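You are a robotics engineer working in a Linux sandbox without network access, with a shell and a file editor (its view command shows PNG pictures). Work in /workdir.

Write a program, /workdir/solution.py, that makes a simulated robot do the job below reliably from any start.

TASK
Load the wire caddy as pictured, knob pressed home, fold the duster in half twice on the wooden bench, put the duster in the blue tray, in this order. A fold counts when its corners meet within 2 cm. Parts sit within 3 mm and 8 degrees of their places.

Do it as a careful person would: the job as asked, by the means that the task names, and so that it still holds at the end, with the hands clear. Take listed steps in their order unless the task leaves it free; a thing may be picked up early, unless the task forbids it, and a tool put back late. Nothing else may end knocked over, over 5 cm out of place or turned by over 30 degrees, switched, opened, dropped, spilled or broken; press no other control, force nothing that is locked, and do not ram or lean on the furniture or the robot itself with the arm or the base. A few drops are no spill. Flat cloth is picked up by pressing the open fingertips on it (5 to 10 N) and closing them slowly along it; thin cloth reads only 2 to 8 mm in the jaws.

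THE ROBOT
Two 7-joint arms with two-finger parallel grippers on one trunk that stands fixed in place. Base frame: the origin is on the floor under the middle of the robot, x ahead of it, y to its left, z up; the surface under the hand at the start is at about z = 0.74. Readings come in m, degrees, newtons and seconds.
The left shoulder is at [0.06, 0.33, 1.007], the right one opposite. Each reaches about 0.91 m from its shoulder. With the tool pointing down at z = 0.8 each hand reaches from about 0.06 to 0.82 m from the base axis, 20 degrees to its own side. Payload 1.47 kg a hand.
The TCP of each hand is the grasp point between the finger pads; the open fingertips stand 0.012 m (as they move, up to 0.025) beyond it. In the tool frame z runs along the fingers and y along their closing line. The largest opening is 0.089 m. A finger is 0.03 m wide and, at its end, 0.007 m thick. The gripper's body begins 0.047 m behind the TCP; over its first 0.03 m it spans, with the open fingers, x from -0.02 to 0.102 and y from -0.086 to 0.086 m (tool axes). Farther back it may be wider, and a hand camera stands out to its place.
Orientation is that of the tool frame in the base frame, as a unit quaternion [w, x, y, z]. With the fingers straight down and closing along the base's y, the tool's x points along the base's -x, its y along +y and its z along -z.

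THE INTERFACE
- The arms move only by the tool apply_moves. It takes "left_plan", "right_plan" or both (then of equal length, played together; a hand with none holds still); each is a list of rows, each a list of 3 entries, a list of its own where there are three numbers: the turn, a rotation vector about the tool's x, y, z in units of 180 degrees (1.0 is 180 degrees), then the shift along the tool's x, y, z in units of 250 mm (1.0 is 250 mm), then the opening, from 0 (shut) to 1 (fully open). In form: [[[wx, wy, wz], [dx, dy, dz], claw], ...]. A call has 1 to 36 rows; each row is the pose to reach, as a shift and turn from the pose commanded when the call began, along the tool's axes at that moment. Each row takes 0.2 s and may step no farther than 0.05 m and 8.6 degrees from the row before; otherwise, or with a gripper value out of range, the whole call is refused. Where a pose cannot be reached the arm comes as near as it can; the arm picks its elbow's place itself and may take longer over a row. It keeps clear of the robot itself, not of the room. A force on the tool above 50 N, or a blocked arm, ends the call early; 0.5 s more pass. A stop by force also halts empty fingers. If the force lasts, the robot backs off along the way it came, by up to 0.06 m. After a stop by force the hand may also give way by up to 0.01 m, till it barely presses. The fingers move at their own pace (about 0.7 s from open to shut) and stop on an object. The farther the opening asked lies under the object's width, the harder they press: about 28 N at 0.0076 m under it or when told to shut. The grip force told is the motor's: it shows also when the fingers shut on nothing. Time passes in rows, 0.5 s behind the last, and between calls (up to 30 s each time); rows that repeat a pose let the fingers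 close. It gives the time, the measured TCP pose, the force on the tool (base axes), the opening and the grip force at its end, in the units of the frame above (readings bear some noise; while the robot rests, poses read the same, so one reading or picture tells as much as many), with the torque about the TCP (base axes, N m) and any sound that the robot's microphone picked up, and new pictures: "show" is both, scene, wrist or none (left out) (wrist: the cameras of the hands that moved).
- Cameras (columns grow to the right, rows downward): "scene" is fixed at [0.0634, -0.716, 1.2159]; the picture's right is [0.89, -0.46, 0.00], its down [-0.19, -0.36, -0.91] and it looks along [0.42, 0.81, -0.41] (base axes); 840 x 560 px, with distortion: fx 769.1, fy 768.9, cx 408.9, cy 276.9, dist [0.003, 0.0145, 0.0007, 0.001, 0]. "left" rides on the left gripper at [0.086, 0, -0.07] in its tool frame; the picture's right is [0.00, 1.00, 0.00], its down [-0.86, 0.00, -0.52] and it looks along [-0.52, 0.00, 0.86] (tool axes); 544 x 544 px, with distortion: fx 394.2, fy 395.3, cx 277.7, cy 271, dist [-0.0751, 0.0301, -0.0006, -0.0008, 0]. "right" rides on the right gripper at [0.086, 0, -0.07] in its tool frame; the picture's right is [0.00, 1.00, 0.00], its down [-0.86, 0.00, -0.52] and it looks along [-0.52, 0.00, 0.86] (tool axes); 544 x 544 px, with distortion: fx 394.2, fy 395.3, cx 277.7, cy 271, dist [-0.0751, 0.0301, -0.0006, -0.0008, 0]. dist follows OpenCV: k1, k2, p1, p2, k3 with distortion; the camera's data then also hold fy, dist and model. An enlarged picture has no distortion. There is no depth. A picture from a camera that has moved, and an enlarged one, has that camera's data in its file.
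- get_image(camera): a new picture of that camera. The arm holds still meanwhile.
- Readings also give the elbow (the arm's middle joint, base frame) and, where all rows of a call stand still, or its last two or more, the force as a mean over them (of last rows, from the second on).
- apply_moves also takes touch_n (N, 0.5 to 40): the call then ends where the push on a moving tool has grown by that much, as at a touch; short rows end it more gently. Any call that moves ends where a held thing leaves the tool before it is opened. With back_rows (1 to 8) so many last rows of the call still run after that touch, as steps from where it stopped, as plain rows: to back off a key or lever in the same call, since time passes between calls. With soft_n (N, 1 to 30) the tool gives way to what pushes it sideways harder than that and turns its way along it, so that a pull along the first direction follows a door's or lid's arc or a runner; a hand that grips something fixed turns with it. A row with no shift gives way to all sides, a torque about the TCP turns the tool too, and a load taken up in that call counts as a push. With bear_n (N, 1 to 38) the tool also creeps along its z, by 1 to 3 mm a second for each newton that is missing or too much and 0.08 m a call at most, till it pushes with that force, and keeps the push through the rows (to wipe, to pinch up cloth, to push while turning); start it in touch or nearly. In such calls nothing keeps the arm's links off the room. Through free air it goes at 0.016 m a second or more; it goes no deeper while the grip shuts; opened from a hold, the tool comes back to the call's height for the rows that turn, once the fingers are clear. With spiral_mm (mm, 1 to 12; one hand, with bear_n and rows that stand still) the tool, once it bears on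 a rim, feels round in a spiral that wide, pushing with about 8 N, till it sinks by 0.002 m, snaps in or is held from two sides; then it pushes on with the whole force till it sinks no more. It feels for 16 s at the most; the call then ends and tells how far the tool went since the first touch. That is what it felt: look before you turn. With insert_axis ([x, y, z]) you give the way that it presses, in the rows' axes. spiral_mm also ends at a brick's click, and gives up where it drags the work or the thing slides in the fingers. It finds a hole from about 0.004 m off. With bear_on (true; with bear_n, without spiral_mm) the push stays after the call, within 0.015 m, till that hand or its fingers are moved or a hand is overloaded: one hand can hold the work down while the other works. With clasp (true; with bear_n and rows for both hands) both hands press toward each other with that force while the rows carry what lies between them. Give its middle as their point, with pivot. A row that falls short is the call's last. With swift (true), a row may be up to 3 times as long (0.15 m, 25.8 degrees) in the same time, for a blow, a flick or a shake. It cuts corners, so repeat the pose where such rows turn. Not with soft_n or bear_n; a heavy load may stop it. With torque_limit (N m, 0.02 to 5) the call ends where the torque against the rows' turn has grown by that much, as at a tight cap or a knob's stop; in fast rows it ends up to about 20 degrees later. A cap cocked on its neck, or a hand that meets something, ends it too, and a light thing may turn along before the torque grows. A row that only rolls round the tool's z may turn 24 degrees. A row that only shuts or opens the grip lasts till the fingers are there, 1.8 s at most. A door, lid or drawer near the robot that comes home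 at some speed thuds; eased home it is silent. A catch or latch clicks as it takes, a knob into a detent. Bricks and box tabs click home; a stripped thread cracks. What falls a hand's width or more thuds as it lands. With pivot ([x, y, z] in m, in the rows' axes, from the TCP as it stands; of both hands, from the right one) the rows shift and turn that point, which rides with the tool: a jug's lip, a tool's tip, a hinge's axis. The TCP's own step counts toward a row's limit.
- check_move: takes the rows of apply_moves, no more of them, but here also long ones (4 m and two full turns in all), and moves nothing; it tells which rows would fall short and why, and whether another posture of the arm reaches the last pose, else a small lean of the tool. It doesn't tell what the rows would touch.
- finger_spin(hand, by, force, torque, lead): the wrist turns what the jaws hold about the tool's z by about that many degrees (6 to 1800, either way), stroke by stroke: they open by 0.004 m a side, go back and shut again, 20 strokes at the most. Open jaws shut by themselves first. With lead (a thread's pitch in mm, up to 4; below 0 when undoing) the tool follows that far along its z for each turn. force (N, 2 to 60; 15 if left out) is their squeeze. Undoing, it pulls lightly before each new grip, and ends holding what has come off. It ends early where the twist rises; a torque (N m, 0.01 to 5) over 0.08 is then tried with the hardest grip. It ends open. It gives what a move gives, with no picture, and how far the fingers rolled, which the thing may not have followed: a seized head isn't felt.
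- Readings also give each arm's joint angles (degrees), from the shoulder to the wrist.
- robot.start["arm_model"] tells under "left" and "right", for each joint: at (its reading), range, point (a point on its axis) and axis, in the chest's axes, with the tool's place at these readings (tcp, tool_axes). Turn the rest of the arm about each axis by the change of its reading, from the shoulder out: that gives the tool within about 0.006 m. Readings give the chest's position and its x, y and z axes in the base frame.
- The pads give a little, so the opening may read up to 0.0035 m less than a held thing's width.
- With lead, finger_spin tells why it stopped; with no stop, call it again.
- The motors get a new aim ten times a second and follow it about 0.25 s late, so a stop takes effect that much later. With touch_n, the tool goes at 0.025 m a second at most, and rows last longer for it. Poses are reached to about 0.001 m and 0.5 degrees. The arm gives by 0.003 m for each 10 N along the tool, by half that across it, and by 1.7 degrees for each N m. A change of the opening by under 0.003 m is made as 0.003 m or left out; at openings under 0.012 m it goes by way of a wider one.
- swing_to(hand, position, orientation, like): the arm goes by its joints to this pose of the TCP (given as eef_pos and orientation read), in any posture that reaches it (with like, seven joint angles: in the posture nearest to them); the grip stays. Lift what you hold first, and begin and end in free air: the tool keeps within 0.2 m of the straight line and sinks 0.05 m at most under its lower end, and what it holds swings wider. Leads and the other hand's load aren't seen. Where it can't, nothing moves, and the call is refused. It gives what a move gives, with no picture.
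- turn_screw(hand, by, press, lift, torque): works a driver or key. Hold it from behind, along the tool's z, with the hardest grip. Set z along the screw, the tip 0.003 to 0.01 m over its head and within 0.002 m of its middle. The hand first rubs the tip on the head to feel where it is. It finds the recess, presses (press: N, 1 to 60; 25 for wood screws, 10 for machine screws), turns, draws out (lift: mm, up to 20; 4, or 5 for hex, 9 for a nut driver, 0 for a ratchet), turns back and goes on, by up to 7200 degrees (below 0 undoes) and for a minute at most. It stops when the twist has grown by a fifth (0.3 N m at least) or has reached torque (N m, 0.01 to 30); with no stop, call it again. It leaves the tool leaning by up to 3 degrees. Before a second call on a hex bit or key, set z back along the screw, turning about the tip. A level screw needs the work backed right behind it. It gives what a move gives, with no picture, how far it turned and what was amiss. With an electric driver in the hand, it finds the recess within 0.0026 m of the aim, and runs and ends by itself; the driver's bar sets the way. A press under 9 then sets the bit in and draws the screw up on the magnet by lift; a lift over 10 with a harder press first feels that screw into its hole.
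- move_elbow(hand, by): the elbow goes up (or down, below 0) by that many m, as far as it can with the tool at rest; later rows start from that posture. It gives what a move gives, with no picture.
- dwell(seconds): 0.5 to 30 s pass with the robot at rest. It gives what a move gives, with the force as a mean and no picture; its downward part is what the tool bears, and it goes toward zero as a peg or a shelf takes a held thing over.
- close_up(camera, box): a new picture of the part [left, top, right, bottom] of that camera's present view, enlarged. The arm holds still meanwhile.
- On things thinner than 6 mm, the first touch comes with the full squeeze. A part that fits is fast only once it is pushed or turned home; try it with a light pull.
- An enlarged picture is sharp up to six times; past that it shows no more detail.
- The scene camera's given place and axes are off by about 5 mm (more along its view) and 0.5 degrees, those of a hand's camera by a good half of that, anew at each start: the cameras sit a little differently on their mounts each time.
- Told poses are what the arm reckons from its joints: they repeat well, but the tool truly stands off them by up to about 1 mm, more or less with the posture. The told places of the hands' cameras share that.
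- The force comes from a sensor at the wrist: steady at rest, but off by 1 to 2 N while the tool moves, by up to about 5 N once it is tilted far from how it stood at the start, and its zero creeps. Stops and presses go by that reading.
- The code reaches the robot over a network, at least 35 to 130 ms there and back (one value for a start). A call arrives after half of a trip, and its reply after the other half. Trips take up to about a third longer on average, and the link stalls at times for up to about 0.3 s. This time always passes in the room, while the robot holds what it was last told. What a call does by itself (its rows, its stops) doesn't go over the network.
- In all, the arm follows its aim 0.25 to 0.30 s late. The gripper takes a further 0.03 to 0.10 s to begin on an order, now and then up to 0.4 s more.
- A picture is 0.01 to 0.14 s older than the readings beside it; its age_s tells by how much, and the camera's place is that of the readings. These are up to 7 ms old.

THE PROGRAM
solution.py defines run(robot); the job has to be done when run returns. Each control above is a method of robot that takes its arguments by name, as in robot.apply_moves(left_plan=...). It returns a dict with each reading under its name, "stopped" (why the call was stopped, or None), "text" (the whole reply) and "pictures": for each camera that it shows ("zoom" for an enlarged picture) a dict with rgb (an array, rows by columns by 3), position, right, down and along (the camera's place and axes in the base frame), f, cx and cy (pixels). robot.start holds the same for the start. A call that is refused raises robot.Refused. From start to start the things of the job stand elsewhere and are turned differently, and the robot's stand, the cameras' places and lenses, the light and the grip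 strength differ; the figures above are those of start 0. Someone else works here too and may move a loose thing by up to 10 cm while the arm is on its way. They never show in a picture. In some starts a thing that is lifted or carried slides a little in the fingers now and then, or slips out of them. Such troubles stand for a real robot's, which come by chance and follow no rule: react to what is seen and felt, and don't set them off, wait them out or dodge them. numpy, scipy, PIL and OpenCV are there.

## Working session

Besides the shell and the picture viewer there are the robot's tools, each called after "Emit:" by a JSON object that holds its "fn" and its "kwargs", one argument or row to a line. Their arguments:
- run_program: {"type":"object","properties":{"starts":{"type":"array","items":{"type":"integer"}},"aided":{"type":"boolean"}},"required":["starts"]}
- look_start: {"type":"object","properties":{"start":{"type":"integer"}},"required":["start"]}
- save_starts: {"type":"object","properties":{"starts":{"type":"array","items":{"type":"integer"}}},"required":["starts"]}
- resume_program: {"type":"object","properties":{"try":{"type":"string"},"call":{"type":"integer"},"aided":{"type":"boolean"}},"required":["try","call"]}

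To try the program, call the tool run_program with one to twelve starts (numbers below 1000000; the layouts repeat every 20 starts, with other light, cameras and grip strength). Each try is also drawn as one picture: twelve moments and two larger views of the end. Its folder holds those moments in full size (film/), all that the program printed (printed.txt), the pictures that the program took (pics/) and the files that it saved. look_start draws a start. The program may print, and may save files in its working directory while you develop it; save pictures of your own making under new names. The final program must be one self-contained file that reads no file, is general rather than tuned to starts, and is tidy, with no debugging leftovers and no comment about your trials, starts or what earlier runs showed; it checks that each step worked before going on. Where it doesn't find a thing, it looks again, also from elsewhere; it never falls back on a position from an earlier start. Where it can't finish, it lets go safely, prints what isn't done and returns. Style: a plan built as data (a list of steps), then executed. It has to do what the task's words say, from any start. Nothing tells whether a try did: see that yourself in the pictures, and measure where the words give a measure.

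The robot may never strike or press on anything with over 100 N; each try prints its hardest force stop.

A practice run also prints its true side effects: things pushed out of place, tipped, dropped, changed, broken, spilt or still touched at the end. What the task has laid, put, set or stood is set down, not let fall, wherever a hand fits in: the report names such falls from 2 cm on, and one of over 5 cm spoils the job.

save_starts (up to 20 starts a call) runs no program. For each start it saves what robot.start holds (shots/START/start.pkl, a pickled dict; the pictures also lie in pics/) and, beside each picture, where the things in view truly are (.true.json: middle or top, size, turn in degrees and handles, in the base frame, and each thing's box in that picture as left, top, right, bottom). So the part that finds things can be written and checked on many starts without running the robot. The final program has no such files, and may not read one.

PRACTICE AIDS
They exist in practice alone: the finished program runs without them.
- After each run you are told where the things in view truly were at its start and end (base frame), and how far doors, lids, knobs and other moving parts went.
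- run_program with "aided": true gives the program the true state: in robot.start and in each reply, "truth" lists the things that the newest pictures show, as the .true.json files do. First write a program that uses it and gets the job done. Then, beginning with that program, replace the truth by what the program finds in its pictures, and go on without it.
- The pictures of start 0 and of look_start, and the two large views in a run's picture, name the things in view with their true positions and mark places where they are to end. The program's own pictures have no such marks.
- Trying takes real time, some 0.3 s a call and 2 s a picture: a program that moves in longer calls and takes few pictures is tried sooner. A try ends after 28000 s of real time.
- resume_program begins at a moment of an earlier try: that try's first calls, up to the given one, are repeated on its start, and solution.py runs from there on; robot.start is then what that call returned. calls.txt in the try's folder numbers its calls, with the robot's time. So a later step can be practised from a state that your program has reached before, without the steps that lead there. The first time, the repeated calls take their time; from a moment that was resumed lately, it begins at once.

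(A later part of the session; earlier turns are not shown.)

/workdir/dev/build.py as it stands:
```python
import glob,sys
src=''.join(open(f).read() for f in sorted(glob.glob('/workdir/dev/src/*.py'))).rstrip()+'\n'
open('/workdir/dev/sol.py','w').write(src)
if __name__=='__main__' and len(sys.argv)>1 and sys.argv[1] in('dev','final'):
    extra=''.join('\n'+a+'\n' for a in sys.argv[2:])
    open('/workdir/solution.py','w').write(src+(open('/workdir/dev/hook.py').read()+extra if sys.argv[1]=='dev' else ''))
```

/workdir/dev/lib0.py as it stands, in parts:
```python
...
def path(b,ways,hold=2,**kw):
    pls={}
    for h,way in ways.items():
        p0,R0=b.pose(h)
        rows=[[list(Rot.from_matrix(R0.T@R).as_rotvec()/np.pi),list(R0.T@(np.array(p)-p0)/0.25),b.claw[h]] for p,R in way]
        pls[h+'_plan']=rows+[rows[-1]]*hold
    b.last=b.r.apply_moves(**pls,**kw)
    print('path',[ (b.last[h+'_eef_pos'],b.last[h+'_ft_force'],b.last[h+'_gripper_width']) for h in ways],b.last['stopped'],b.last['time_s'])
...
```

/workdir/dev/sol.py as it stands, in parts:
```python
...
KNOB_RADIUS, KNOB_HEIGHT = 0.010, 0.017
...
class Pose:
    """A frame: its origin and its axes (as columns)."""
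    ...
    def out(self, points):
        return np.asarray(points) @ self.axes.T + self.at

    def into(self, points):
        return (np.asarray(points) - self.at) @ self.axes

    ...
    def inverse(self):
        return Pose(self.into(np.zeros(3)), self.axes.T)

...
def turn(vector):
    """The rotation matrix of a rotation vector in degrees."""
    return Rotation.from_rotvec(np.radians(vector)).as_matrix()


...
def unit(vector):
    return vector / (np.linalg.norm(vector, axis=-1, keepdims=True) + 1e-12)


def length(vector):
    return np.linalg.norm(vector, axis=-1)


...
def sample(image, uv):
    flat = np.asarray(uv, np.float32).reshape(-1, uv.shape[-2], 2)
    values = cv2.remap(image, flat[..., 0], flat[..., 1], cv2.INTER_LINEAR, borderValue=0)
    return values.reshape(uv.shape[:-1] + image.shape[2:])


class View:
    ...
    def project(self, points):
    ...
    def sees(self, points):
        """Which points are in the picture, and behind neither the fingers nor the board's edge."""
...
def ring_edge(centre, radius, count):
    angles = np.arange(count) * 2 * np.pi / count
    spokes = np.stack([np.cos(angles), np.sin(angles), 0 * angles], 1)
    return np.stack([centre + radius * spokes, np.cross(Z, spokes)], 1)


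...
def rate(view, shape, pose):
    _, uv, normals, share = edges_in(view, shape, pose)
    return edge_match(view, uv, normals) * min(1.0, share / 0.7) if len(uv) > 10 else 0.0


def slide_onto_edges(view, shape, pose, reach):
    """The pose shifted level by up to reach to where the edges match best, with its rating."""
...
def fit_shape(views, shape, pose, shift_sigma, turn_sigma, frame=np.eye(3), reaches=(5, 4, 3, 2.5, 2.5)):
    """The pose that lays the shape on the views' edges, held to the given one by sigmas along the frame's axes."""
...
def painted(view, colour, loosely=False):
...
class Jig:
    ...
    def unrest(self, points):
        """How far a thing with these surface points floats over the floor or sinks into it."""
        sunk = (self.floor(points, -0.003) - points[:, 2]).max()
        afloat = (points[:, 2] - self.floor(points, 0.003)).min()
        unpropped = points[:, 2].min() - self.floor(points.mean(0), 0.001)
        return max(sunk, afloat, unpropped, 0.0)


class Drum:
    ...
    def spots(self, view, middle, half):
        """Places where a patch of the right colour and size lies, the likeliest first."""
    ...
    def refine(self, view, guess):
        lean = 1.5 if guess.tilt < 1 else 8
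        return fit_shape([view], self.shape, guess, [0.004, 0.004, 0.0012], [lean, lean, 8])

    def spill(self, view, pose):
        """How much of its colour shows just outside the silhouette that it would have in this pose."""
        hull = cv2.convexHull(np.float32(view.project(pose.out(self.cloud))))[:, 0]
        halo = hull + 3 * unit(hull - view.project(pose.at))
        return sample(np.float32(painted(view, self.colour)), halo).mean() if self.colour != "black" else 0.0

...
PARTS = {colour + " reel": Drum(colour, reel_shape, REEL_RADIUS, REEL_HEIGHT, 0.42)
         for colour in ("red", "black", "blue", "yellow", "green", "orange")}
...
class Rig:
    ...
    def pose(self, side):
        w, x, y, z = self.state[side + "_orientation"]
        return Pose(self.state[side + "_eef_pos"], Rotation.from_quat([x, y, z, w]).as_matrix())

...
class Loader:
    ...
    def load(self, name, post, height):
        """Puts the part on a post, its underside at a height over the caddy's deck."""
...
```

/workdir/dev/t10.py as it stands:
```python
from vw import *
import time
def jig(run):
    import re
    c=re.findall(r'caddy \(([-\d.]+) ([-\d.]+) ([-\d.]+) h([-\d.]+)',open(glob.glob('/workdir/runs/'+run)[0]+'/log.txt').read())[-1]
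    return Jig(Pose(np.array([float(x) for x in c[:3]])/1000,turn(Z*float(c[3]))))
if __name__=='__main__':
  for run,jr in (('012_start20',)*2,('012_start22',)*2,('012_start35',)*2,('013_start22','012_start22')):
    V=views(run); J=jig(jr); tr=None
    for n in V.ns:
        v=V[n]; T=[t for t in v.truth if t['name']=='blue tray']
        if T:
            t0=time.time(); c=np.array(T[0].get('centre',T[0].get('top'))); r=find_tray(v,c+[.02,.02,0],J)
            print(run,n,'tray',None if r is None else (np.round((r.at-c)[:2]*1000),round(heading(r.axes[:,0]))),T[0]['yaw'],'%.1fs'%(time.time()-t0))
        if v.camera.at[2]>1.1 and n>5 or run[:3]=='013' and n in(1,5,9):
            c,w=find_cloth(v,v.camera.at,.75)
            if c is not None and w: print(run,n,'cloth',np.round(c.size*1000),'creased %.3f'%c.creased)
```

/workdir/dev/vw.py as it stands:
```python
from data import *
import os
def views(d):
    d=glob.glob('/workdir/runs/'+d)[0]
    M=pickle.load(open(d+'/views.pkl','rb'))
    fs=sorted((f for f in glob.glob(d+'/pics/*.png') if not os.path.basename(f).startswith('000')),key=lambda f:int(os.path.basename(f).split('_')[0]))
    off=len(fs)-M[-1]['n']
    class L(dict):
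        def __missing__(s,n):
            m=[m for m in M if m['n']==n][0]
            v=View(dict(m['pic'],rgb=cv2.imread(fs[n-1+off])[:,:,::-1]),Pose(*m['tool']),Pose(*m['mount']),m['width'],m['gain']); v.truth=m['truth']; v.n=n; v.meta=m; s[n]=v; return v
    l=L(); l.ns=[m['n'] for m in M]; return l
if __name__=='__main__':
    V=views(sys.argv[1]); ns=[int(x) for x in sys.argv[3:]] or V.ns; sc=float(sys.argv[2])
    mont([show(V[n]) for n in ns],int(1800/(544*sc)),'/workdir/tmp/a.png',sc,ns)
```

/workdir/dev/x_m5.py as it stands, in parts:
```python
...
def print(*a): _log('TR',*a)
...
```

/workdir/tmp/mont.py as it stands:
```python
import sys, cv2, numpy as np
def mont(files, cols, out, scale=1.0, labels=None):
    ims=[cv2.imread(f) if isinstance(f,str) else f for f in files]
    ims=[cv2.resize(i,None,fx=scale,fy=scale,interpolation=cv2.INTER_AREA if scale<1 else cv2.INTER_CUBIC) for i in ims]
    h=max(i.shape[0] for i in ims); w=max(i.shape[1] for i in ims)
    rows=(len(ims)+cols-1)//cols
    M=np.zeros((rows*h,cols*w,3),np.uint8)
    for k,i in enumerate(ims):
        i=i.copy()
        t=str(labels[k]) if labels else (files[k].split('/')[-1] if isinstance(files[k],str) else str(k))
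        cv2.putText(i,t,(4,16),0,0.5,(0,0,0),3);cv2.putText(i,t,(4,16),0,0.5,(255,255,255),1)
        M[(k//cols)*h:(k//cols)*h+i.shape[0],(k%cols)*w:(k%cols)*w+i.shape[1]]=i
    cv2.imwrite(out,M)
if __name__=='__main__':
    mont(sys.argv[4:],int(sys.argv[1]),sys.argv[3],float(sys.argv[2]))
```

```bash
cd /workdir/dev; sed -n 140,310p src/20_view.py; cat pv.py; cat lv.py 2>/dev/null
```

```text
def rim_edge(z, radius, count, eye, whole):
    """A drum's rim: all of it, or the arc on the eye's side."""
    ring = ring_edge(Z * z, radius, count)
    return ring if whole else ring[ring[:, 0, :2] @ eye[:2] > radius ** 2]


def flank_edges(centre, radius, low, high, count, eye):
    side = unit(np.cross(Z, eye - centre)) * radius
    return [line_edge(centre + side + Z * high, centre + side + Z * low, count),
            line_edge(centre - side + Z * low, centre - side + Z * high, count)]


def face_edges(half, z, counts, margin):
    (x, y), (nx, ny) = half[:2], counts
    return [line_edge((s * (margin - x), -s * y, z), (s * (x - margin), -s * y, z), nx) for s in (1, -1)] + \
           [line_edge((s * x, s * (margin - y), z), (s * x, s * (y - margin), z), ny) for s in (1, -1)]


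def reel_shape(eye):
    edges = []
    for z in (REEL_HEIGHT / 2, -REEL_HEIGHT / 2):
        facing = eye[2] / z > 1
        edges.append(rim_edge(z, REEL_RADIUS, 48 if facing else 36, eye, facing))
        if facing:
            edges.append(hole_edge(Z * z, 0.0045))
    return np.concatenate(edges)


def knob_shape(eye):
    half, bevel = KNOB_HEIGHT / 2, 0.0014
    edges = flank_edges(np.zeros(3), KNOB_RADIUS, 0.002 - half, half - 0.003, 6, eye)
    edges.append(rim_edge(-half, KNOB_RADIUS, 28, eye, eye[2] < -half))
    flat = ring_edge(Z * half, KNOB_RADIUS - bevel, 28)
    if unit(eye)[2] > 0.6:
        edges.append(flat)
    elif eye[2] > half:
        edges += [flat[flat[:, 0, :2] @ eye[:2] < 0], rim_edge(half - bevel, KNOB_RADIUS, 28, eye, False)]
    else:
        edges.append(rim_edge(half - bevel, KNOB_RADIUS, 28, eye, False))
    if unit(eye)[2] < -0.3:
        edges.append(hole_edge(Z * -half, 0.0038))
    return np.concatenate(edges)


def bar_shape(eye):
    holes = [hole_edge(point((k * POST_PITCH, 0), BAR_HALF[2]), 0.0044) for k in (-1, 0, 1)]
    return np.concatenate(face_edges(BAR_HALF, BAR_HALF[2], (24, 6), 0.003) + holes)


def caddy_shape(eye):
    edges = face_edges(CADDY_HALF, CADDY_DECK, (24, 10), 0.006)
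    for post, top in POST_TOPS.items():
        edges += flank_edges(X * post * POST_PITCH, POST_RADIUS, CADDY_DECK + 0.015, top - 0.006, 10, eye)
    return np.concatenate(edges)


def finger_shape(eye):
    """The open fingers' outline, about the camera's nominal place."""
    y = FULL_WIDTH / 2
    edges = np.concatenate([line_edge((0.011, y, 0.01012), (-0.010, y, 0.01012), 12),
                            line_edge((-0.01396, y, 0.007), (-0.01396, y, -0.028), 18),
                            line_edge((0.01339, y + 0.0065, 0.01245), (0.01339, y + 0.0035, 0.01245), 3),
                            line_edge((0.01339, y + 0.0092, 0.0005), (0.01339, y + 0.0092, 0.0105), 6),
                            line_edge((0.01339, y + 0.01019, -0.019), (0.01339, y + 0.01019, -0.006), 7)])
    return np.concatenate([edges, edges * [[1, -1, 1], [-1, 1, -1]]]) - [CAMERA_AT, np.zeros(3)]


def edges_in(view, shape, pose):
    """A shape's edge points that the view shows: own coordinates, pixels and normals."""
    edges = shape(pose.into(view.camera.at))
    uv = view.project(pose.out(edges[:, 0]))
    along = unit(view.project(pose.out(edges[:, 0] + 1e-4 * edges[:, 1])) - uv)
    seen = view.sees(pose.out(edges[:, 0]))
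    return edges[seen, 0], uv[seen], along[seen, ::-1] * [-1, 1], seen.mean()


def edge_match(view, uv, normals):
    """From 0 to 1: how well the picture's edges run through these pixels, square to the normals."""
    doubled = np.stack([normals[:, 0] ** 2 - normals[:, 1] ** 2, 2 * normals[:, 0] * normals[:, 1]], -1)
    grain = sample(view.grain, uv)
    strength = np.sqrt(length(grain))
    aligned = np.maximum((unit(grain) * doubled).sum(-1), 0) ** 4
    return (aligned * strength / (strength + 0.025)).mean(-1)


def rate(view, shape, pose):
    _, uv, normals, share = edges_in(view, shape, pose)
    return edge_match(view, uv, normals) * min(1.0, share / 0.7) if len(uv) > 10 else 0.0


def slide_onto_edges(view, shape, pose, reach):
    """The pose shifted level by up to reach to where the edges match best, with its rating."""
    _, uv, normals, share = edges_in(view, shape, pose)
    if len(uv) <= 10:
        return 0.0, pose
    pixels = reach * view.focal[0] / length(pose.at - view.camera.at)
    steps = np.arange(-pixels, pixels + 1, 1.5)
    shifts = np.stack(np.meshgrid(steps, steps), -1).reshape(-1, 1, 2)
    match = edge_match(view, uv + shifts, normals)
    best = view.on_plane(view.project(pose.at) + shifts[match.argmax(), 0], pose.at[2])
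    return match.max() * min(1.0, share / 0.7), Pose(best, pose.axes)


def edge_offsets(view, uv, normals, reach):
    """How far along each normal the strongest edge lies, and how much it can be trusted."""
    steps = np.arange(-reach, reach + 0.01, 0.25)
    line = uv[:, None] + normals[:, None] * steps[:, None]
    ahead, behind = (sample(view.rgb, line + side * normals[:, None]) for side in (0.75, -0.75))
    slope = length(ahead - behind) * (sample(view.free, line) > 0.9)
    peak = (slope * (1 - 0.4 * (steps / reach) ** 2)).argmax(1)
    top = slope[np.arange(len(uv)), peak]
    weight = np.maximum(slope - 0.6 * top[:, None], 0) * (abs(steps - steps[peak, None]) < 1.6)
    return (weight * steps).sum(1) / (weight.sum(1) + 1e-9), top ** 2 / (top ** 2 + 25)


def fit_shape(views, shape, pose, shift_sigma, turn_sigma, frame=np.eye(3), reaches=(5, 4, 3, 2.5, 2.5)):
    """The pose that lays the shape on the views' edges, held to the given one by sigmas along the frame's axes."""
    sigma = np.r_[shift_sigma, turn_sigma, 0.4]

    def changed(state):
        change = state * sigma
        return Pose(pose.at + frame @ change[:3], turn(frame @ change[3:6]) @ pose.axes)

    state = np.zeros(7)
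    for reach in reaches:
        now, slopes, offsets, trusts = changed(state), [], [], []
        for view in views:
            own, uv, normals, _ = edges_in(view, shape, now)
            if len(uv) < 5:
                continue
            offset, trust = edge_offsets(view, uv, normals, reach)
            columns = [((view.project(changed(state + 0.01 * step).out(own)) - uv) * normals).sum(1) / 0.01
                       for step in np.eye(7)[:6]]
            slopes.append(np.stack(columns + [np.full(len(uv), sigma[6])], 1))
            offsets.append(offset - state[6] * sigma[6])
            trusts.append(trust)
        if not slopes:
            break
        slope, offset, trust = map(np.concatenate, (slopes, offsets, trusts))
        step = np.zeros(7)
        for scale in (reach / 2, reach / 4, 0.6):
            weighted = slope.T * trust / (1 + ((offset - slope @ step) / scale) ** 2) / 0.8 ** 2
            step = np.linalg.solve(weighted @ slope + np.eye(7), weighted @ offset - state)
        state = state + step
    return changed(state)


def find_mount(pictures):
    """The camera's true place on the gripper, from how it shows the open fingers."""
    nominal = Pose(CAMERA_AT, CAMERA_AXES)
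    brightest = np.max([picture["rgb"].max(2) for picture in pictures], 0)
    view = View(dict(pictures[0], rgb=np.dstack([brightest] * 3)), Pose(np.zeros(3)), nominal, None, 1.0)
    shifts = np.stack(np.meshgrid(*[np.arange(-36, 37, 2.0)] * 2), -1).reshape(-1, 1, 2)
    best, seed = -1, None
    for depth in np.arange(-0.009, 0.0091, 0.0015):
        pose = Pose(CAMERA_AT + CAMERA_AXES[:, 2] * depth)
        _, uv, normals, _ = edges_in(view, finger_shape, pose)
        outside, inside = (sample(view.value, uv + shifts + side * normals) for side in (2.5, -2.5))
        contrast = np.clip((outside - inside) / (inside + 10), 0, 0.6).mean(1)
        if contrast.max() > best:
            distance = nominal.into(pose.out(finger_shape(None)[:, 0]))[:, 2].mean()
            best = contrast.max()
            seed = pose.moved(CAMERA_AXES[:, :2] @ (shifts[contrast.argmax(), 0] * distance / view.focal))
    fingers = fit_shape([view], finger_shape, seed, [0.003] * 3, [0.15] * 3)
    return Pose(CAMERA_AT) * fingers.inverse() * nominal


from t10 import *
import re,sys
# montage of the see() views: pv.py runs [first view regex]
ims=[];labs=[]
for d in sorted(sum((glob.glob('/workdir/runs/'+p) for p in sys.argv[1].split(',')),[])):
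    run=os.path.basename(d); V=views(run); L=open(d+'/log.txt').read().split('\n'); on=len(sys.argv)<3; prev=None
    for i,l in enumerate(L):
        if not on and re.search(sys.argv[2],l): on=True
        if on and ' see ' in l and '-> Cloth' in l:
            n=int(re.search(r' V(\d+)',L[i-1])[1]); v=V[n]; c=np.array([t for t in v.truth if t['name']=='duster'][0]['own_corners'])
            if prev is not None and abs(c-prev).max()<0.002: continue
            prev=c
            cl=find_cloth(v,c.mean(0),.75)[0]
            h=0.1 if cl.size.max()<0.17 else 0.19
            P=Map(v,cl.frame.at,h,0.75,h/125)
            im=np.uint8(np.clip(sample(v.rgb,P.uv)[...,::-1],0,255)).copy()
            for p in c:
                q=v.on_plane(v.project(p),0.75); cv2.circle(im,tuple(np.int32((q[:2]-P.origin)/P.cell)[::-1].tolist()),2,(0,0,255),-1)
            ims.append(np.ascontiguousarray(im[::-1,::-1][:250,:250])); labs.append(f'{run[-2:]} V{n}')
mont(ims,7,'/workdir/tmp/a.png',1,labs)
```

```bash
cd /workdir/dev; cat t10.py | head -40; cat > k1.py <<'E'
from t10 import *
import sys
run=sys.argv[1]; V=views(run); ims=[];labs=[]
for n in map(int,sys.argv[2].split(',')):
    v=V[n]; T=[t for t in v.truth or [] if t['name']=='knob']
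    c=np.array(T[0]['centre']) if T else v.tool.out([0.007,0,0.02])
    uv=v.project(c); h=int(0.028*v.focal[0]/length(c-v.camera.at))
    M=np.float32([[150/h,0,150-uv[0]*150/h],[0,150/h,150-uv[1]*150/h]])
    ims.append(cv2.warpAffine(np.uint8(np.clip(v.rgb[...,::-1]*1.3,0,255)),M,(300,300),flags=cv2.INTER_CUBIC)); labs.append(f'V{n} {T[0]["tilt"] if T else ""}')
    print(n,T)
mont(ims,4,'/workdir/tmp/a.png',1,labs)
E
python3 k1.py 030_start143 4,7,33,34
```

```text
from vw import *
import time
def jig(run):
    import re
    c=re.findall(r'caddy \(([-\d.]+) ([-\d.]+) ([-\d.]+) h([-\d.]+)',open(glob.glob('/workdir/runs/'+run)[0]+'/log.txt').read())[-1]
    return Jig(Pose(np.array([float(x) for x in c[:3]])/1000,turn(Z*float(c[3]))))
if __name__=='__main__':
  for run,jr in (('012_start20',)*2,('012_start22',)*2,('012_start35',)*2,('013_start22','012_start22')):
    V=views(run); J=jig(jr); tr=None
    for n in V.ns:
        v=V[n]; T=[t for t in v.truth if t['name']=='blue tray']
        if T:
            t0=time.time(); c=np.array(T[0].get('centre',T[0].get('top'))); r=find_tray(v,c+[.02,.02,0],J)
            print(run,n,'tray',None if r is None else (np.round((r.at-c)[:2]*1000),round(heading(r.axes[:,0]))),T[0]['yaw'],'%.1fs'%(time.time()-t0))
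        if v.camera.at[2]>1.1 and n>5 or run[:3]=='013' and n in(1,5,9):
            c,w=find_cloth(v,v.camera.at,.75)
            if c is not None and w: print(run,n,'cloth',np.round(c.size*1000),'creased %.3f'%c.creased)
4 [{'name': 'knob', 'centre': [0.381, 0.433, 0.75], 'size': [0.02, 0.02, 0.017], 'yaw': -89.0, 'tilt': 90, 'foot_top_z': [0.737, 0.762]}]
7 [{'name': 'knob', 'centre': [0.381, 0.433, 0.75], 'size': [0.02, 0.02, 0.017], 'yaw': -89.0, 'tilt': 90, 'foot_top_z': [0.737, 0.762]}]
33 [{'name': 'knob', 'centre': [0.381, 0.433, 0.75], 'size': [0.02, 0.02, 0.017], 'yaw': -89.0, 'tilt': 90, 'foot_top_z': [0.737, 0.762]}]
34 [{'name': 'knob', 'centre': [0.645, 0.394, 0.866], 'size': [0.02, 0.02, 0.017], 'yaw': -1.0, 'tilt': 90, 'foot_top_z': [0.854, 0.879]}]
```

View /workdir/tmp/a.png

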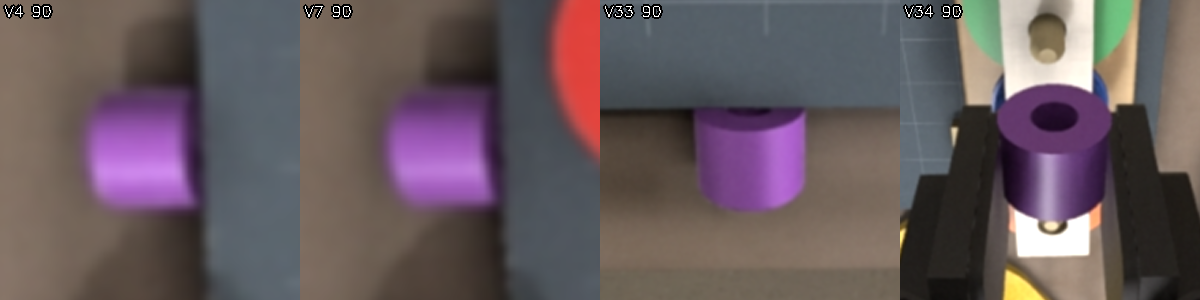

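```bash
cd /workdir/dev; cat vw.py; python3 - <<'E'
import glob,re,os
for d in sorted(glob.glob('/workdir/runs/*')):
    try: L=open(d+'/log.txt').read()
    except: continue
    m=re.findall(r'find purple V(\d+) (\(.*?\)|None).*?(?:tilt (\d+))?(?: r([\d.]+))?\n',L)
    if any(x[2] and int(x[2])>10 for x in m):
        print(os.path.basename(d), ' | '.join('V%s %s T%s r%s'%(x[0],x[1].split(' l')[-1][:-1],x[2],x[3]) for x in m)[:330])
E
```

```text
from data import *
import os
def views(d):
    d=glob.glob('/workdir/runs/'+d)[0]
    M=pickle.load(open(d+'/views.pkl','rb'))
    fs=sorted((f for f in glob.glob(d+'/pics/*.png') if not os.path.basename(f).startswith('000')),key=lambda f:int(os.path.basename(f).split('_')[0]))
    off=len(fs)-M[-1]['n']
    class L(dict):
        def __missing__(s,n):
            m=[m for m in M if m['n']==n][0]
            v=View(dict(m['pic'],rgb=cv2.imread(fs[n-1+off])[:,:,::-1]),Pose(*m['tool']),Pose(*m['mount']),m['width'],m['gain']); v.truth=m['truth']; v.n=n; v.meta=m; s[n]=v; return v
    l=L(); l.ns=[m['n'] for m in M]; return l
if __name__=='__main__':
    V=views(sys.argv[1]); ns=[int(x) for x in sys.argv[3:]] or V.ns; sc=float(sys.argv[2])
    mont([show(V[n]) for n in ns],int(1800/(544*sc)),'/workdir/tmp/a.png',sc,ns)
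011_start21 V4 0.8,7.1 T90 r0.57
014_start41 V30 81.3,2.3 T90 r0.51 | V31 4.0,7.1 T90 r0.57 | V32 -89.9,-3.2 T90 r0.60 | V33 0.1,0.1 T0 r0.70
014_start43 V4 7.4,17.0 T90 r0.58 | V20 1.1,0.3 T90 r0.54 | V25 1.0,0.9 T90 r0.54 | V41 -0.9,86.3 T90 r0.59 | V42 -0.5,-0.9 T90 r0.48 | V43 -0.4,87.7 T90 r0.41 | V44 0.9,-0.6 T90 r0.47 | V46 -0.5,-88.5 T90 r0.58 | V47 0.1,-89.7 T90 r0.63 | V48 0.4,0.1 T0 r0.70
014_start44 V4 -6.2,14.5 T90 r0.54 | V27 88.1,9.2 T90 r0.43 | V28 89.5,8.8 T90 r0.63 | V29 0.0,0.0 T0 r0.70
014_start47 V4 -32.9,4.3 T90 r0.59 | V29 0.3,-0.1 T0 r0.72
016_start67 V4 86.4,-16.0 T90 r0.49 | V27 88.1,-15.6 T90 r0.67 | V28 -0.1,-0.0 T0 r0.72
016_start68 V27 89.4,1.4 T90 r0.74 | V29 0.2,-0.5 T0 r0.73
016_start74 V4 1.5,-0.5 T90 r0.50 | V28 0.5,-0.2 T0 r0.73
016_start79 V4 1.5,0.5 T90 r0.58 | V28 -0.3,-0.2 T0 r0.70
018_start63 V4 0.8,0.1 T90 r0.58
018_start64 V4 -26.6,7.3 T90 r0.57
018_start67 V4 85.7,-16.1 T90 r0.48
019_start63 V4 1.1,0.2 T90 r0.59
019_start64 V4 -26.2,8.5 T90 r0.53
020_start83 V4 0.7,-0.0 T90 r0.59
020_start84 V4 -26.2,9.1 T90 r0.54
020_start88 V4 87.5,2.2 T90 r0.42
021_start103 V4 0.8,-0.1 T90 r0.59
021_start104 V4 -31.3,8.6 T90 r0.62
025_start123 V4 0.7,0.1 T90 r0.56
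030_start141 V28 89.7,2.9 T90 r0.55 | V30 -64.2,62.4 T90 r0.63 | V31 -64.1,62.7 T90 r0.65 | V32 0.1,-0.4 T0 r0.73
030_start143 V4 0.9,-0.1 T90 r0.59 | V7 1.1,-0.1 T90 r0.56 | V33 1.0,-0.9 T90 r0.51 | V36 -8.1,-88.8 T0 r0.50 | V37 -83.8,-18.9 T0 r0.31 | V38 Non T r | V39 -2.6,-89.0 T0 r0.52 | V40 88.8,4.8 T0 r0.37 | V41 8.6,32.7 T27 r0.54
030_start144 V4 -3.7,15.0 T90 r0.56 | V7 -31.2,9.4 T90 r0.63 | V24 -2.9,14.5 T90 r0.54 | V31 88.1,9.5 T90 r0.43 | V32 89.3,9.1 T90 r0.66 | V33 0.3,-0.1 T0 r0.71
030_start147 V4 82.8,-13.2 T90 r0.47 | V7 -0.5,1.0 T90 r0.53 | V20 -0.2,0.9 T90 r0.53 | V34 88.6,-15.6 T90 r0.71 | V35 88.2,-15.2 T90 r0.64 | V36 -0.2,-0.1 T0 r0.67
030_start152 V31 -5.3,-89.5 T90 r0.67 | V32 0.2,-0.2 T0 r0.70
030_start167 V4 83.7,-15.4 T90 r0.48 | V27 88.6,-15.4 T90 r0.66 | V28 -0.1,-0.1 T0 r0.72
030_start170 V4 -1.3,0.1 T0 r0.67 | V28 -0.5,0.3 T0 r0.70 | V29 -0.2,-0.5 T90 r0.53 | V30 -54.9,-53.7 T90 r0.56 | V31 56.5,68.9 T90 r0.74 | V32 Non T r | V33 -0.2,-0.3 T90 r0.52 | V35 -25.9,17.2 T90 r0.59 | V36 44.5,-77.7 T90 r0.68 | V38 -0.0,-0.4 T0 r0.66
```

```bash
cd /workdir/dev; cat data.py | head -30; nproc; cat > k2.py <<'E'
# dataset of knob views
from t10 import *
import re
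D=[]
for d in sorted(glob.glob('/workdir/runs/*')):
    run=os.path.basename(d)
    try: L=open(d+'/log.txt').read(); V=views(run); J=jig(run)
    except Exception as e: continue
    ns=[int(n) for n in re.findall(r'find purple V(\d+)',L)]
    M=pickle.load(open(d+'/views.pkl','rb'))
    for m in M:
        T=[t for t in m['truth'] or [] if t['name']=='knob']
        if not T: continue
        held=m['width'] is None and length(np.array(T[0]['centre'])-m['tool'][0])<0.04
        if m['n'] in ns and T[0]['centre'][2]<0.79 or held: D.append((run,m['n'],held,T[0]))
print(len(D),sum(x[2] for x in D),sum(x[3]['tilt']>45 for x in D),sum(x[3]['tilt']>45 and x[2] for x in D))
pickle.dump(D,open('knobs.pkl','wb'))
E
python3 k2.py
```

```text
import sys,pickle,glob,numpy as np,cv2
sys.path.insert(0,'/workdir/tmp'); sys.path.insert(0,'/workdir/dev')
exec(open('/workdir/dev/build.py').read())
from sol import *
from mont import mont
def tool_of(p,side='left'):
    ax=np.array([p['right'],p['down'],p['along']]).T
    return Pose(p['last'][side+'_eef_pos'],Rotation.from_matrix(ax@CAMERA_AXES.T).as_matrix())
def load_run(d,names):
    ps=[pickle.load(open(f'{d}/{n}.pkl','rb')) for n in names]
    mount=find_mount(ps[:3]); gain=white_balance(ps[0]['rgb'])
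    vs=[View(p,tool_of(p),mount,FULL_WIDTH,gain) for p in ps]
    for v,p in zip(vs,ps): v.truth=p['truth']
    return mount,gain,vs
def runs():
    for s in (1,6,7): yield s,load_run(f'/workdir/runs/005_start{s}',['survey','cad90','cad20','part0','part1','part2'])
    for s in (4,5,9,12): yield s,load_run(f'/workdir/runs/006_start{s}',[f'v{k}' for k in range(11)])
def show(v,items=(),scale=1):
    im=np.clip(v.rgb[:,:,::-1]*1.05,0,255).astype(np.uint8).copy()
    im=cv2.resize(im,None,fx=scale,fy=scale,interpolation=cv2.INTER_CUBIC)
    for sh,pose in items:
        for u in edges_in(v,sh,pose)[1]: cv2.circle(im,tuple(int(round(x)) for x in ((u+.5)*scale-.5)),1,(255,255,255),-1)
    return im
def crop(v,im,at,r,scale,out=240):
    u=((v.project(np.array(at))+.5)*scale); h=r*394/length(at-v.camera.at)*scale
    M=np.array([[out/2/h,0,out/2-u[0]*out/2/h],[0,out/2/h,out/2-u[1]*out/2/h]]); return cv2.warpAffine(im,M,(out,out),flags=cv2.INTER_AREA)
2
230 34 88 2
```

```bash
cd /workdir/dev; cat > k3.py <<'E'
from t10 import *
from multiprocessing import Pool
D=pickle.load(open('knobs.pkl','rb'))
def mottle(view,pose):
    eye=pose.into(view.camera.at); half=KNOB_HEIGHT/2
    spokes=ring_edge(np.zeros(3),1,24)[:,0]
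    facing=spokes@unit(eye)
    lines=[(s*KNOB_RADIUS+np.outer(np.linspace(-0.0065,0.0055,7),Z),f*0.55) for s,f in zip(spokes,facing) if f>0.25]
    if abs(unit(eye)[2])>0.25:
        lines.append((np.concatenate([spokes*r for r in (0.0055,0.0075)])+Z*half*np.sign(eye[2]),abs(unit(eye)[2])*3.9))
    shade=np.log(view.value+15); P=np.float32(painted(view,'purple',True))
    tot=w=0
    for pts,wt in lines:
        pts=pose.out(pts); uv=view.project(pts); ok=view.sees(pts)&(sample(P,uv)>0.5)
        if ok.sum()>3:
            tot+=wt*ok.mean()*np.std(sample(shade,uv)[ok]); w+=wt*ok.mean()
    return tot/max(w,1e-6)
def one(x):
    run,n,held,T=x
    if held: return None
    v=views(run)[n]; J=jig(run); v.board=J.board; K=PARTS['knob']; c=np.array(T['centre'])
    out=[]
    for spot in K.spots(v,c,0.03)[:1]:
        for guesses,count in zip(K.guesses(v,spot,J),(5,3,6)):
            slid=[slide_onto_edges(v,K.shape,g,0.004+K.radius/4) for g in guesses]
            for _,p in sorted(slid,key=lambda s:-s[0])[:count]:
                p=K.refine(v,p)
                out.append((p.at,p.axes,rate(v,K.shape,p),K.spill(v,p),J.unrest(p.out(K.cloud)),mottle(v,p)))
    return run,n,T,length(c-v.camera.at),out
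if __name__=='__main__':
    with Pool(2) as p: R=[r for r in p.map(one,D) if r]
    pickle.dump(R,open('knobs_r.pkl','wb'))
E
time python3 k3.py; cat > k4.py <<'E'
from t10 import *
R=pickle.load(open('knobs_r.pkl','rb'))
for k in (0,0.5,1,1.5,2,3,5):
    bad=[]
    for run,n,T,dist,out in R:
        if not out: continue
        def merit(o):
            p=Pose(o[0],o[1]); return o[2]-0.5*o[3]-0.03*(5<p.tilt<80)-min(0.1,30*max(0,o[4]-0.0015))-k*o[5]
        o=max(out,key=merit); p=Pose(o[0],o[1]); t=min(p.tilt,180-p.tilt); tt=min(T['tilt'],180-T['tilt'])
        if abs(t-tt)>20: bad.append('%s:%d(%s T%d e%d)'%(run.replace('_start','/'),n,'far' if dist>.25 else 'NEAR',tt,t))
    print(k,len(bad),len(R),sum('NEAR' in b for b in bad),bad if k in(1.5,3) else '')
E
python3 k4.py
```

```text
0 33 196 2 
0.5 26 196 1 
1 23 196 1 
1.5 17 196 1 ['014/43:20(far T90 e0)', '014/43:25(far T90 e0)', '014/44:4(far T90 e32)', '018/63:4(far T90 e0)', '018/64:4(far T90 e27)', '019/63:4(far T90 e1)', '020/85:4(far T0 e29)', '021/103:4(far T90 e1)', '025/123:4(far T90 e0)', '025/125:4(far T0 e29)', '030/143:4(far T90 e0)', '030/143:41(NEAR T27 e69)', '030/145:4(far T0 e30)', '030/145:25(far T0 e23)', '030/170:29(far T90 e0)', '030/170:33(far T90 e0)', '030/170:35(far T90 e1)']
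2 13 196 1 
3 6 196 1 ['018/63:4(far T90 e0)', '025/125:4(far T0 e29)', '030/143:41(NEAR T27 e69)', '030/145:4(far T0 e30)', '030/145:25(far T0 e23)', '030/170:33(far T90 e0)']
5 2 196 1 
real	1m7.830s
user	2m6.454s
sys	0m2.192s
```

```bash
cd /workdir/dev; cat > k4.py <<'E'
from t10 import *
R=pickle.load(open('knobs_r.pkl','rb'))
for k in (0,3,4,5,7,10):
    bad=[];marg=[];errs=[]
    for run,n,T,dist,out in R:
        if not out: continue
        def merit(o):
            p=Pose(o[0],o[1]); return o[2]-0.5*o[3]-0.03*(5<p.tilt<80)-min(0.1,30*max(0,o[4]-0.0015))-k*o[5]
        tt=min(T['tilt'],180-T['tilt'])
        def ok(o):
            p=Pose(o[0],o[1]); return abs(min(p.tilt,180-p.tilt)-tt)<20
        o=max(out,key=merit); p=Pose(o[0],o[1]); t=min(p.tilt,180-p.tilt)
        if not ok(o): bad.append('%s:%d(%s T%d e%d)'%(run.replace('_start','/'),n,'far' if dist>.25 else 'NEAR',tt,t))
        if dist<.25:
            marg.append(round(max([merit(o) for o in out if ok(o)]+[-9])-max([merit(o) for o in out if not ok(o)]+[-9]),2)); errs.append(length((p.at-T['centre'])[:2])*1000)
    print(k,len(bad),len(R),bad if k>3 else '',sorted(marg)[:12],len(marg),np.round(np.sort(errs)[-6:],1))
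E
python3 k4.py
cat > k5.py <<'E'
from k3 import *
def held(x):
    run,n,h,T=x
    v=views(run)[n]; K=PARTS['knob']; c=v.tool.into(np.array(T['centre'])); c[1]=0
    out=[]
    for ang in (0,90,180,270):
        ax=turn(Y*(180+ang)); sh=np.arange(-0.006,0.0061,0.001)
        seeds=[v.tool*Pose(c+[x,0,z],turn(Y*a)@ax) for a in (0,-7,7,-15,15) for x in sh for z in sh[::2]]
        seeds=sorted(seeds,key=lambda s:-rate(v,K.shape,s))[:4]
        ps=[fit_shape([v],K.shape,s,[0.003,0.0006,0.003],[1.5,5,1.5],v.tool.axes,(8,6,4,3,3)) for s in seeds]
        p=max(ps,key=lambda p:rate(v,K.shape,p))
        out.append('%d: r%.2f m%.3f t%.0f'%(ang,rate(v,K.shape,p),mottle(v,p),(v.tool.inverse()*p).tilt))
    return run,n,T['tilt'],out
with Pool(2) as p:
    for r in p.map(held,[x for x in D if x[2]]): print(*r)
E
python3 k5.py
```

```text
0 33 196  [np.float64(-0.05), np.float64(-0.03), np.float64(0.02), np.float64(0.02), np.float64(0.02), np.float64(0.03), np.float64(0.03), np.float64(0.03), np.float64(0.05), np.float64(0.06), np.float64(0.07), np.float64(0.07)] 85 [1.9 2.1 2.1 4.5 4.7 6.2]
3 6 196  [np.float64(-0.32), np.float64(0.09), np.float64(0.09), np.float64(0.11), np.float64(0.11), np.float64(0.15), np.float64(0.16), np.float64(0.16), np.float64(0.16), np.float64(0.16), np.float64(0.17), np.float64(0.18)] 85 [1.9 1.9 2.1 2.1 3.8 6.2]
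4 4 196 ['025/125:4(far T0 e29)', '030/143:41(NEAR T27 e69)', '030/145:25(far T0 e23)', '030/170:33(far T90 e0)'] [np.float64(-0.39), np.float64(0.09), np.float64(0.11), np.float64(0.14), np.float64(0.14), np.float64(0.15), np.float64(0.15), np.float64(0.16), np.float64(0.17), np.float64(0.17), np.float64(0.18), np.float64(0.18)] 85 [1.9 1.9 2.1 2.1 3.8 6.2]
5 2 196 ['030/143:41(NEAR T27 e69)', '030/145:25(far T0 e23)'] [np.float64(-0.47), np.float64(0.08), np.float64(0.12), np.float64(0.13), np.float64(0.13), np.float64(0.14), np.float64(0.15), np.float64(0.17), np.float64(0.17), np.float64(0.17), np.float64(0.19), np.float64(0.2)] 85 [1.9 1.9 2.1 2.1 3.8 6.2]
7 2 196 ['012/22:4(far T0 e20)', '030/143:41(NEAR T27 e69)'] [np.float64(-0.61), np.float64(0.07), np.float64(0.09), np.float64(0.1), np.float64(0.11), np.float64(0.12), np.float64(0.13), np.float64(0.17), np.float64(0.18), np.float64(0.21), np.float64(0.22), np.float64(0.23)] 85 [2.1 2.1 3.8 5.3 6.2 6.5]
10 3 196 ['012/22:4(far T0 e20)', '014/46:34(NEAR T0 e23)', '030/143:41(NEAR T27 e69)'] [np.float64(-0.83), np.float64(-0.03), np.float64(0.02), np.float64(0.1), np.float64(0.1), np.float64(0.13), np.float64(0.17), np.float64(0.2), np.float64(0.2), np.float64(0.2), np.float64(0.22), np.float64(0.23)] 85 [ 5.3  6.2  6.5  6.5  6.9 11.7]
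011_start20 29 4 ['0: r0.71 m0.087 t180', '90: r0.40 m0.187 t88', '180: r0.50 m0.081 t8', '270: r0.52 m0.187 t94']
014_start40 30 1 ['0: r0.60 m0.127 t180', '90: r0.36 m0.188 t93', '180: r0.44 m0.131 t8', '270: r0.45 m0.190 t84']
014_start41 34 0 ['0: r0.68 m0.109 t179', '90: r0.40 m0.283 t72', '180: r0.46 m0.110 t8', '270: r0.51 m0.179 t94']
014_start43 45 88 ['0: r0.44 m0.115 t165', '90: r0.43 m0.172 t110', '180: r0.46 m0.137 t24', '270: r0.55 m0.179 t65']
014_start43 49 0 ['0: r0.67 m0.116 t179', '90: r0.39 m0.272 t75', '180: r0.46 m0.113 t9', '270: r0.48 m0.184 t96']
014_start44 30 0 ['0: r0.68 m0.119 t180', '90: r0.44 m0.267 t73', '180: r0.46 m0.116 t8', '270: r0.52 m0.174 t94']
014_start45 35 2 ['0: r0.68 m0.082 t179', '90: r0.41 m0.137 t91', '180: r0.44 m0.113 t8', '270: r0.48 m0.125 t96']
014_start46 37 0 ['0: r0.72 m0.133 t179', '90: r0.42 m0.205 t92', '180: r0.48 m0.136 t8', '270: r0.50 m0.191 t95']
014_start47 30 0 ['0: r0.66 m0.119 t179', '90: r0.39 m0.170 t90', '180: r0.47 m0.116 t9', '270: r0.48 m0.169 t95']
014_start50 33 1 ['0: r0.69 m0.122 t179', '90: r0.45 m0.273 t72', '180: r0.49 m0.120 t8', '270: r0.50 m0.170 t95']
016_start62 28 0 ['0: r0.66 m0.100 t179', '90: r0.38 m0.277 t71', '180: r0.49 m0.098 t9', '270: r0.49 m0.191 t87']
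016_start67 29 0 ['0: r0.71 m0.130 t179', '90: r0.40 m0.195 t92', '180: r0.49 m0.133 t8', '270: r0.50 m0.175 t94']
016_start68 30 0 ['0: r0.68 m0.126 t179', '90: r0.41 m0.201 t84', '180: r0.43 m0.132 t9', '270: r0.52 m0.176 t96']
016_start69 29 0 ['0: r0.70 m0.118 t180', '90: r0.40 m0.260 t71', '180: r0.46 m0.115 t8', '270: r0.46 m0.172 t95']
016_start70 29 0 ['0: r0.69 m0.138 t179', '90: r0.40 m0.271 t74', '180: r0.50 m0.136 t8', '270: r0.53 m0.187 t95']
016_start71 37 0 ['0: r0.69 m0.132 t179', '90: r0.42 m0.266 t72', '180: r0.49 m0.282 t14', '270: r0.49 m0.183 t89']
016_start73 28 0 ['0: r0.67 m0.107 t179', '90: r0.41 m0.288 t71', '180: r0.47 m0.102 t8', '270: r0.49 m0.192 t94']
016_start74 29 0 ['0: r0.67 m0.124 t179', '90: r0.41 m0.299 t72', '180: r0.45 m0.118 t9', '270: r0.49 m0.192 t95']
016_start75 29 0 ['0: r0.68 m0.116 t179', '90: r0.39 m0.194 t87', '180: r0.48 m0.111 t8', '270: r0.48 m0.186 t95']
016_start76 28 0 ['0: r0.73 m0.112 t179', '90: r0.41 m0.246 t73', '180: r0.49 m0.108 t9', '270: r0.53 m0.159 t94']
016_start77 28 3 ['0: r0.68 m0.118 t180', '90: r0.38 m0.300 t69', '180: r0.47 m0.120 t8', '270: r0.48 m0.162 t94']
016_start79 29 1 ['0: r0.65 m0.124 t179', '90: r0.41 m0.274 t71', '180: r0.44 m0.125 t8', '270: r0.46 m0.177 t95']
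030_start140 30 0 ['0: r0.64 m0.109 t180', '90: r0.39 m0.303 t71', '180: r0.48 m0.108 t8', '270: r0.46 m0.209 t84']
030_start141 33 0 ['0: r0.67 m0.120 t179', '90: r0.40 m0.191 t92', '180: r0.49 m0.121 t9', '270: r0.50 m0.174 t95']
030_start143 34 90 ['0: r0.47 m0.286 t167', '90: r0.65 m0.030 t89', '180: r0.42 m0.277 t12', '270: r0.54 m0.151 t84']
030_start144 34 0 ['0: r0.72 m0.113 t179', '90: r0.44 m0.223 t80', '180: r0.50 m0.112 t8', '270: r0.54 m0.182 t95']
030_start145 31 0 ['0: r0.61 m0.145 t179', '90: r0.38 m0.078 t84', '180: r0.44 m0.138 t9', '270: r0.47 m0.055 t95']
030_start146 31 1 ['0: r0.64 m0.128 t179', '90: r0.43 m0.175 t92', '180: r0.47 m0.125 t8', '270: r0.49 m0.160 t95']
030_start147 37 1 ['0: r0.67 m0.108 t179', '90: r0.41 m0.273 t71', '180: r0.45 m0.112 t8', '270: r0.47 m0.185 t90']
030_start150 29 0 ['0: r0.69 m0.122 t179', '90: r0.41 m0.176 t87', '180: r0.49 m0.124 t9', '270: r0.51 m0.192 t85']
030_start152 33 0 ['0: r0.65 m0.115 t179', '90: r0.41 m0.279 t71', '180: r0.45 m0.115 t8', '270: r0.47 m0.170 t95']
030_start158 35 0 ['0: r0.69 m0.124 t179', '90: r0.38 m0.315 t72', '180: r0.51 m0.123 t8', '270: r0.46 m0.186 t89']
030_start167 29 0 ['0: r0.71 m0.122 t179', '90: r0.42 m0.258 t74', '180: r0.49 m0.117 t8', '270: r0.53 m0.185 t95']
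030_start170 39 0 ['0: r0.68 m0.120 t180', '90: r0.37 m0.243 t79', '180: r0.46 m0.117 t8', '270: r0.45 m0.183 t91']
```

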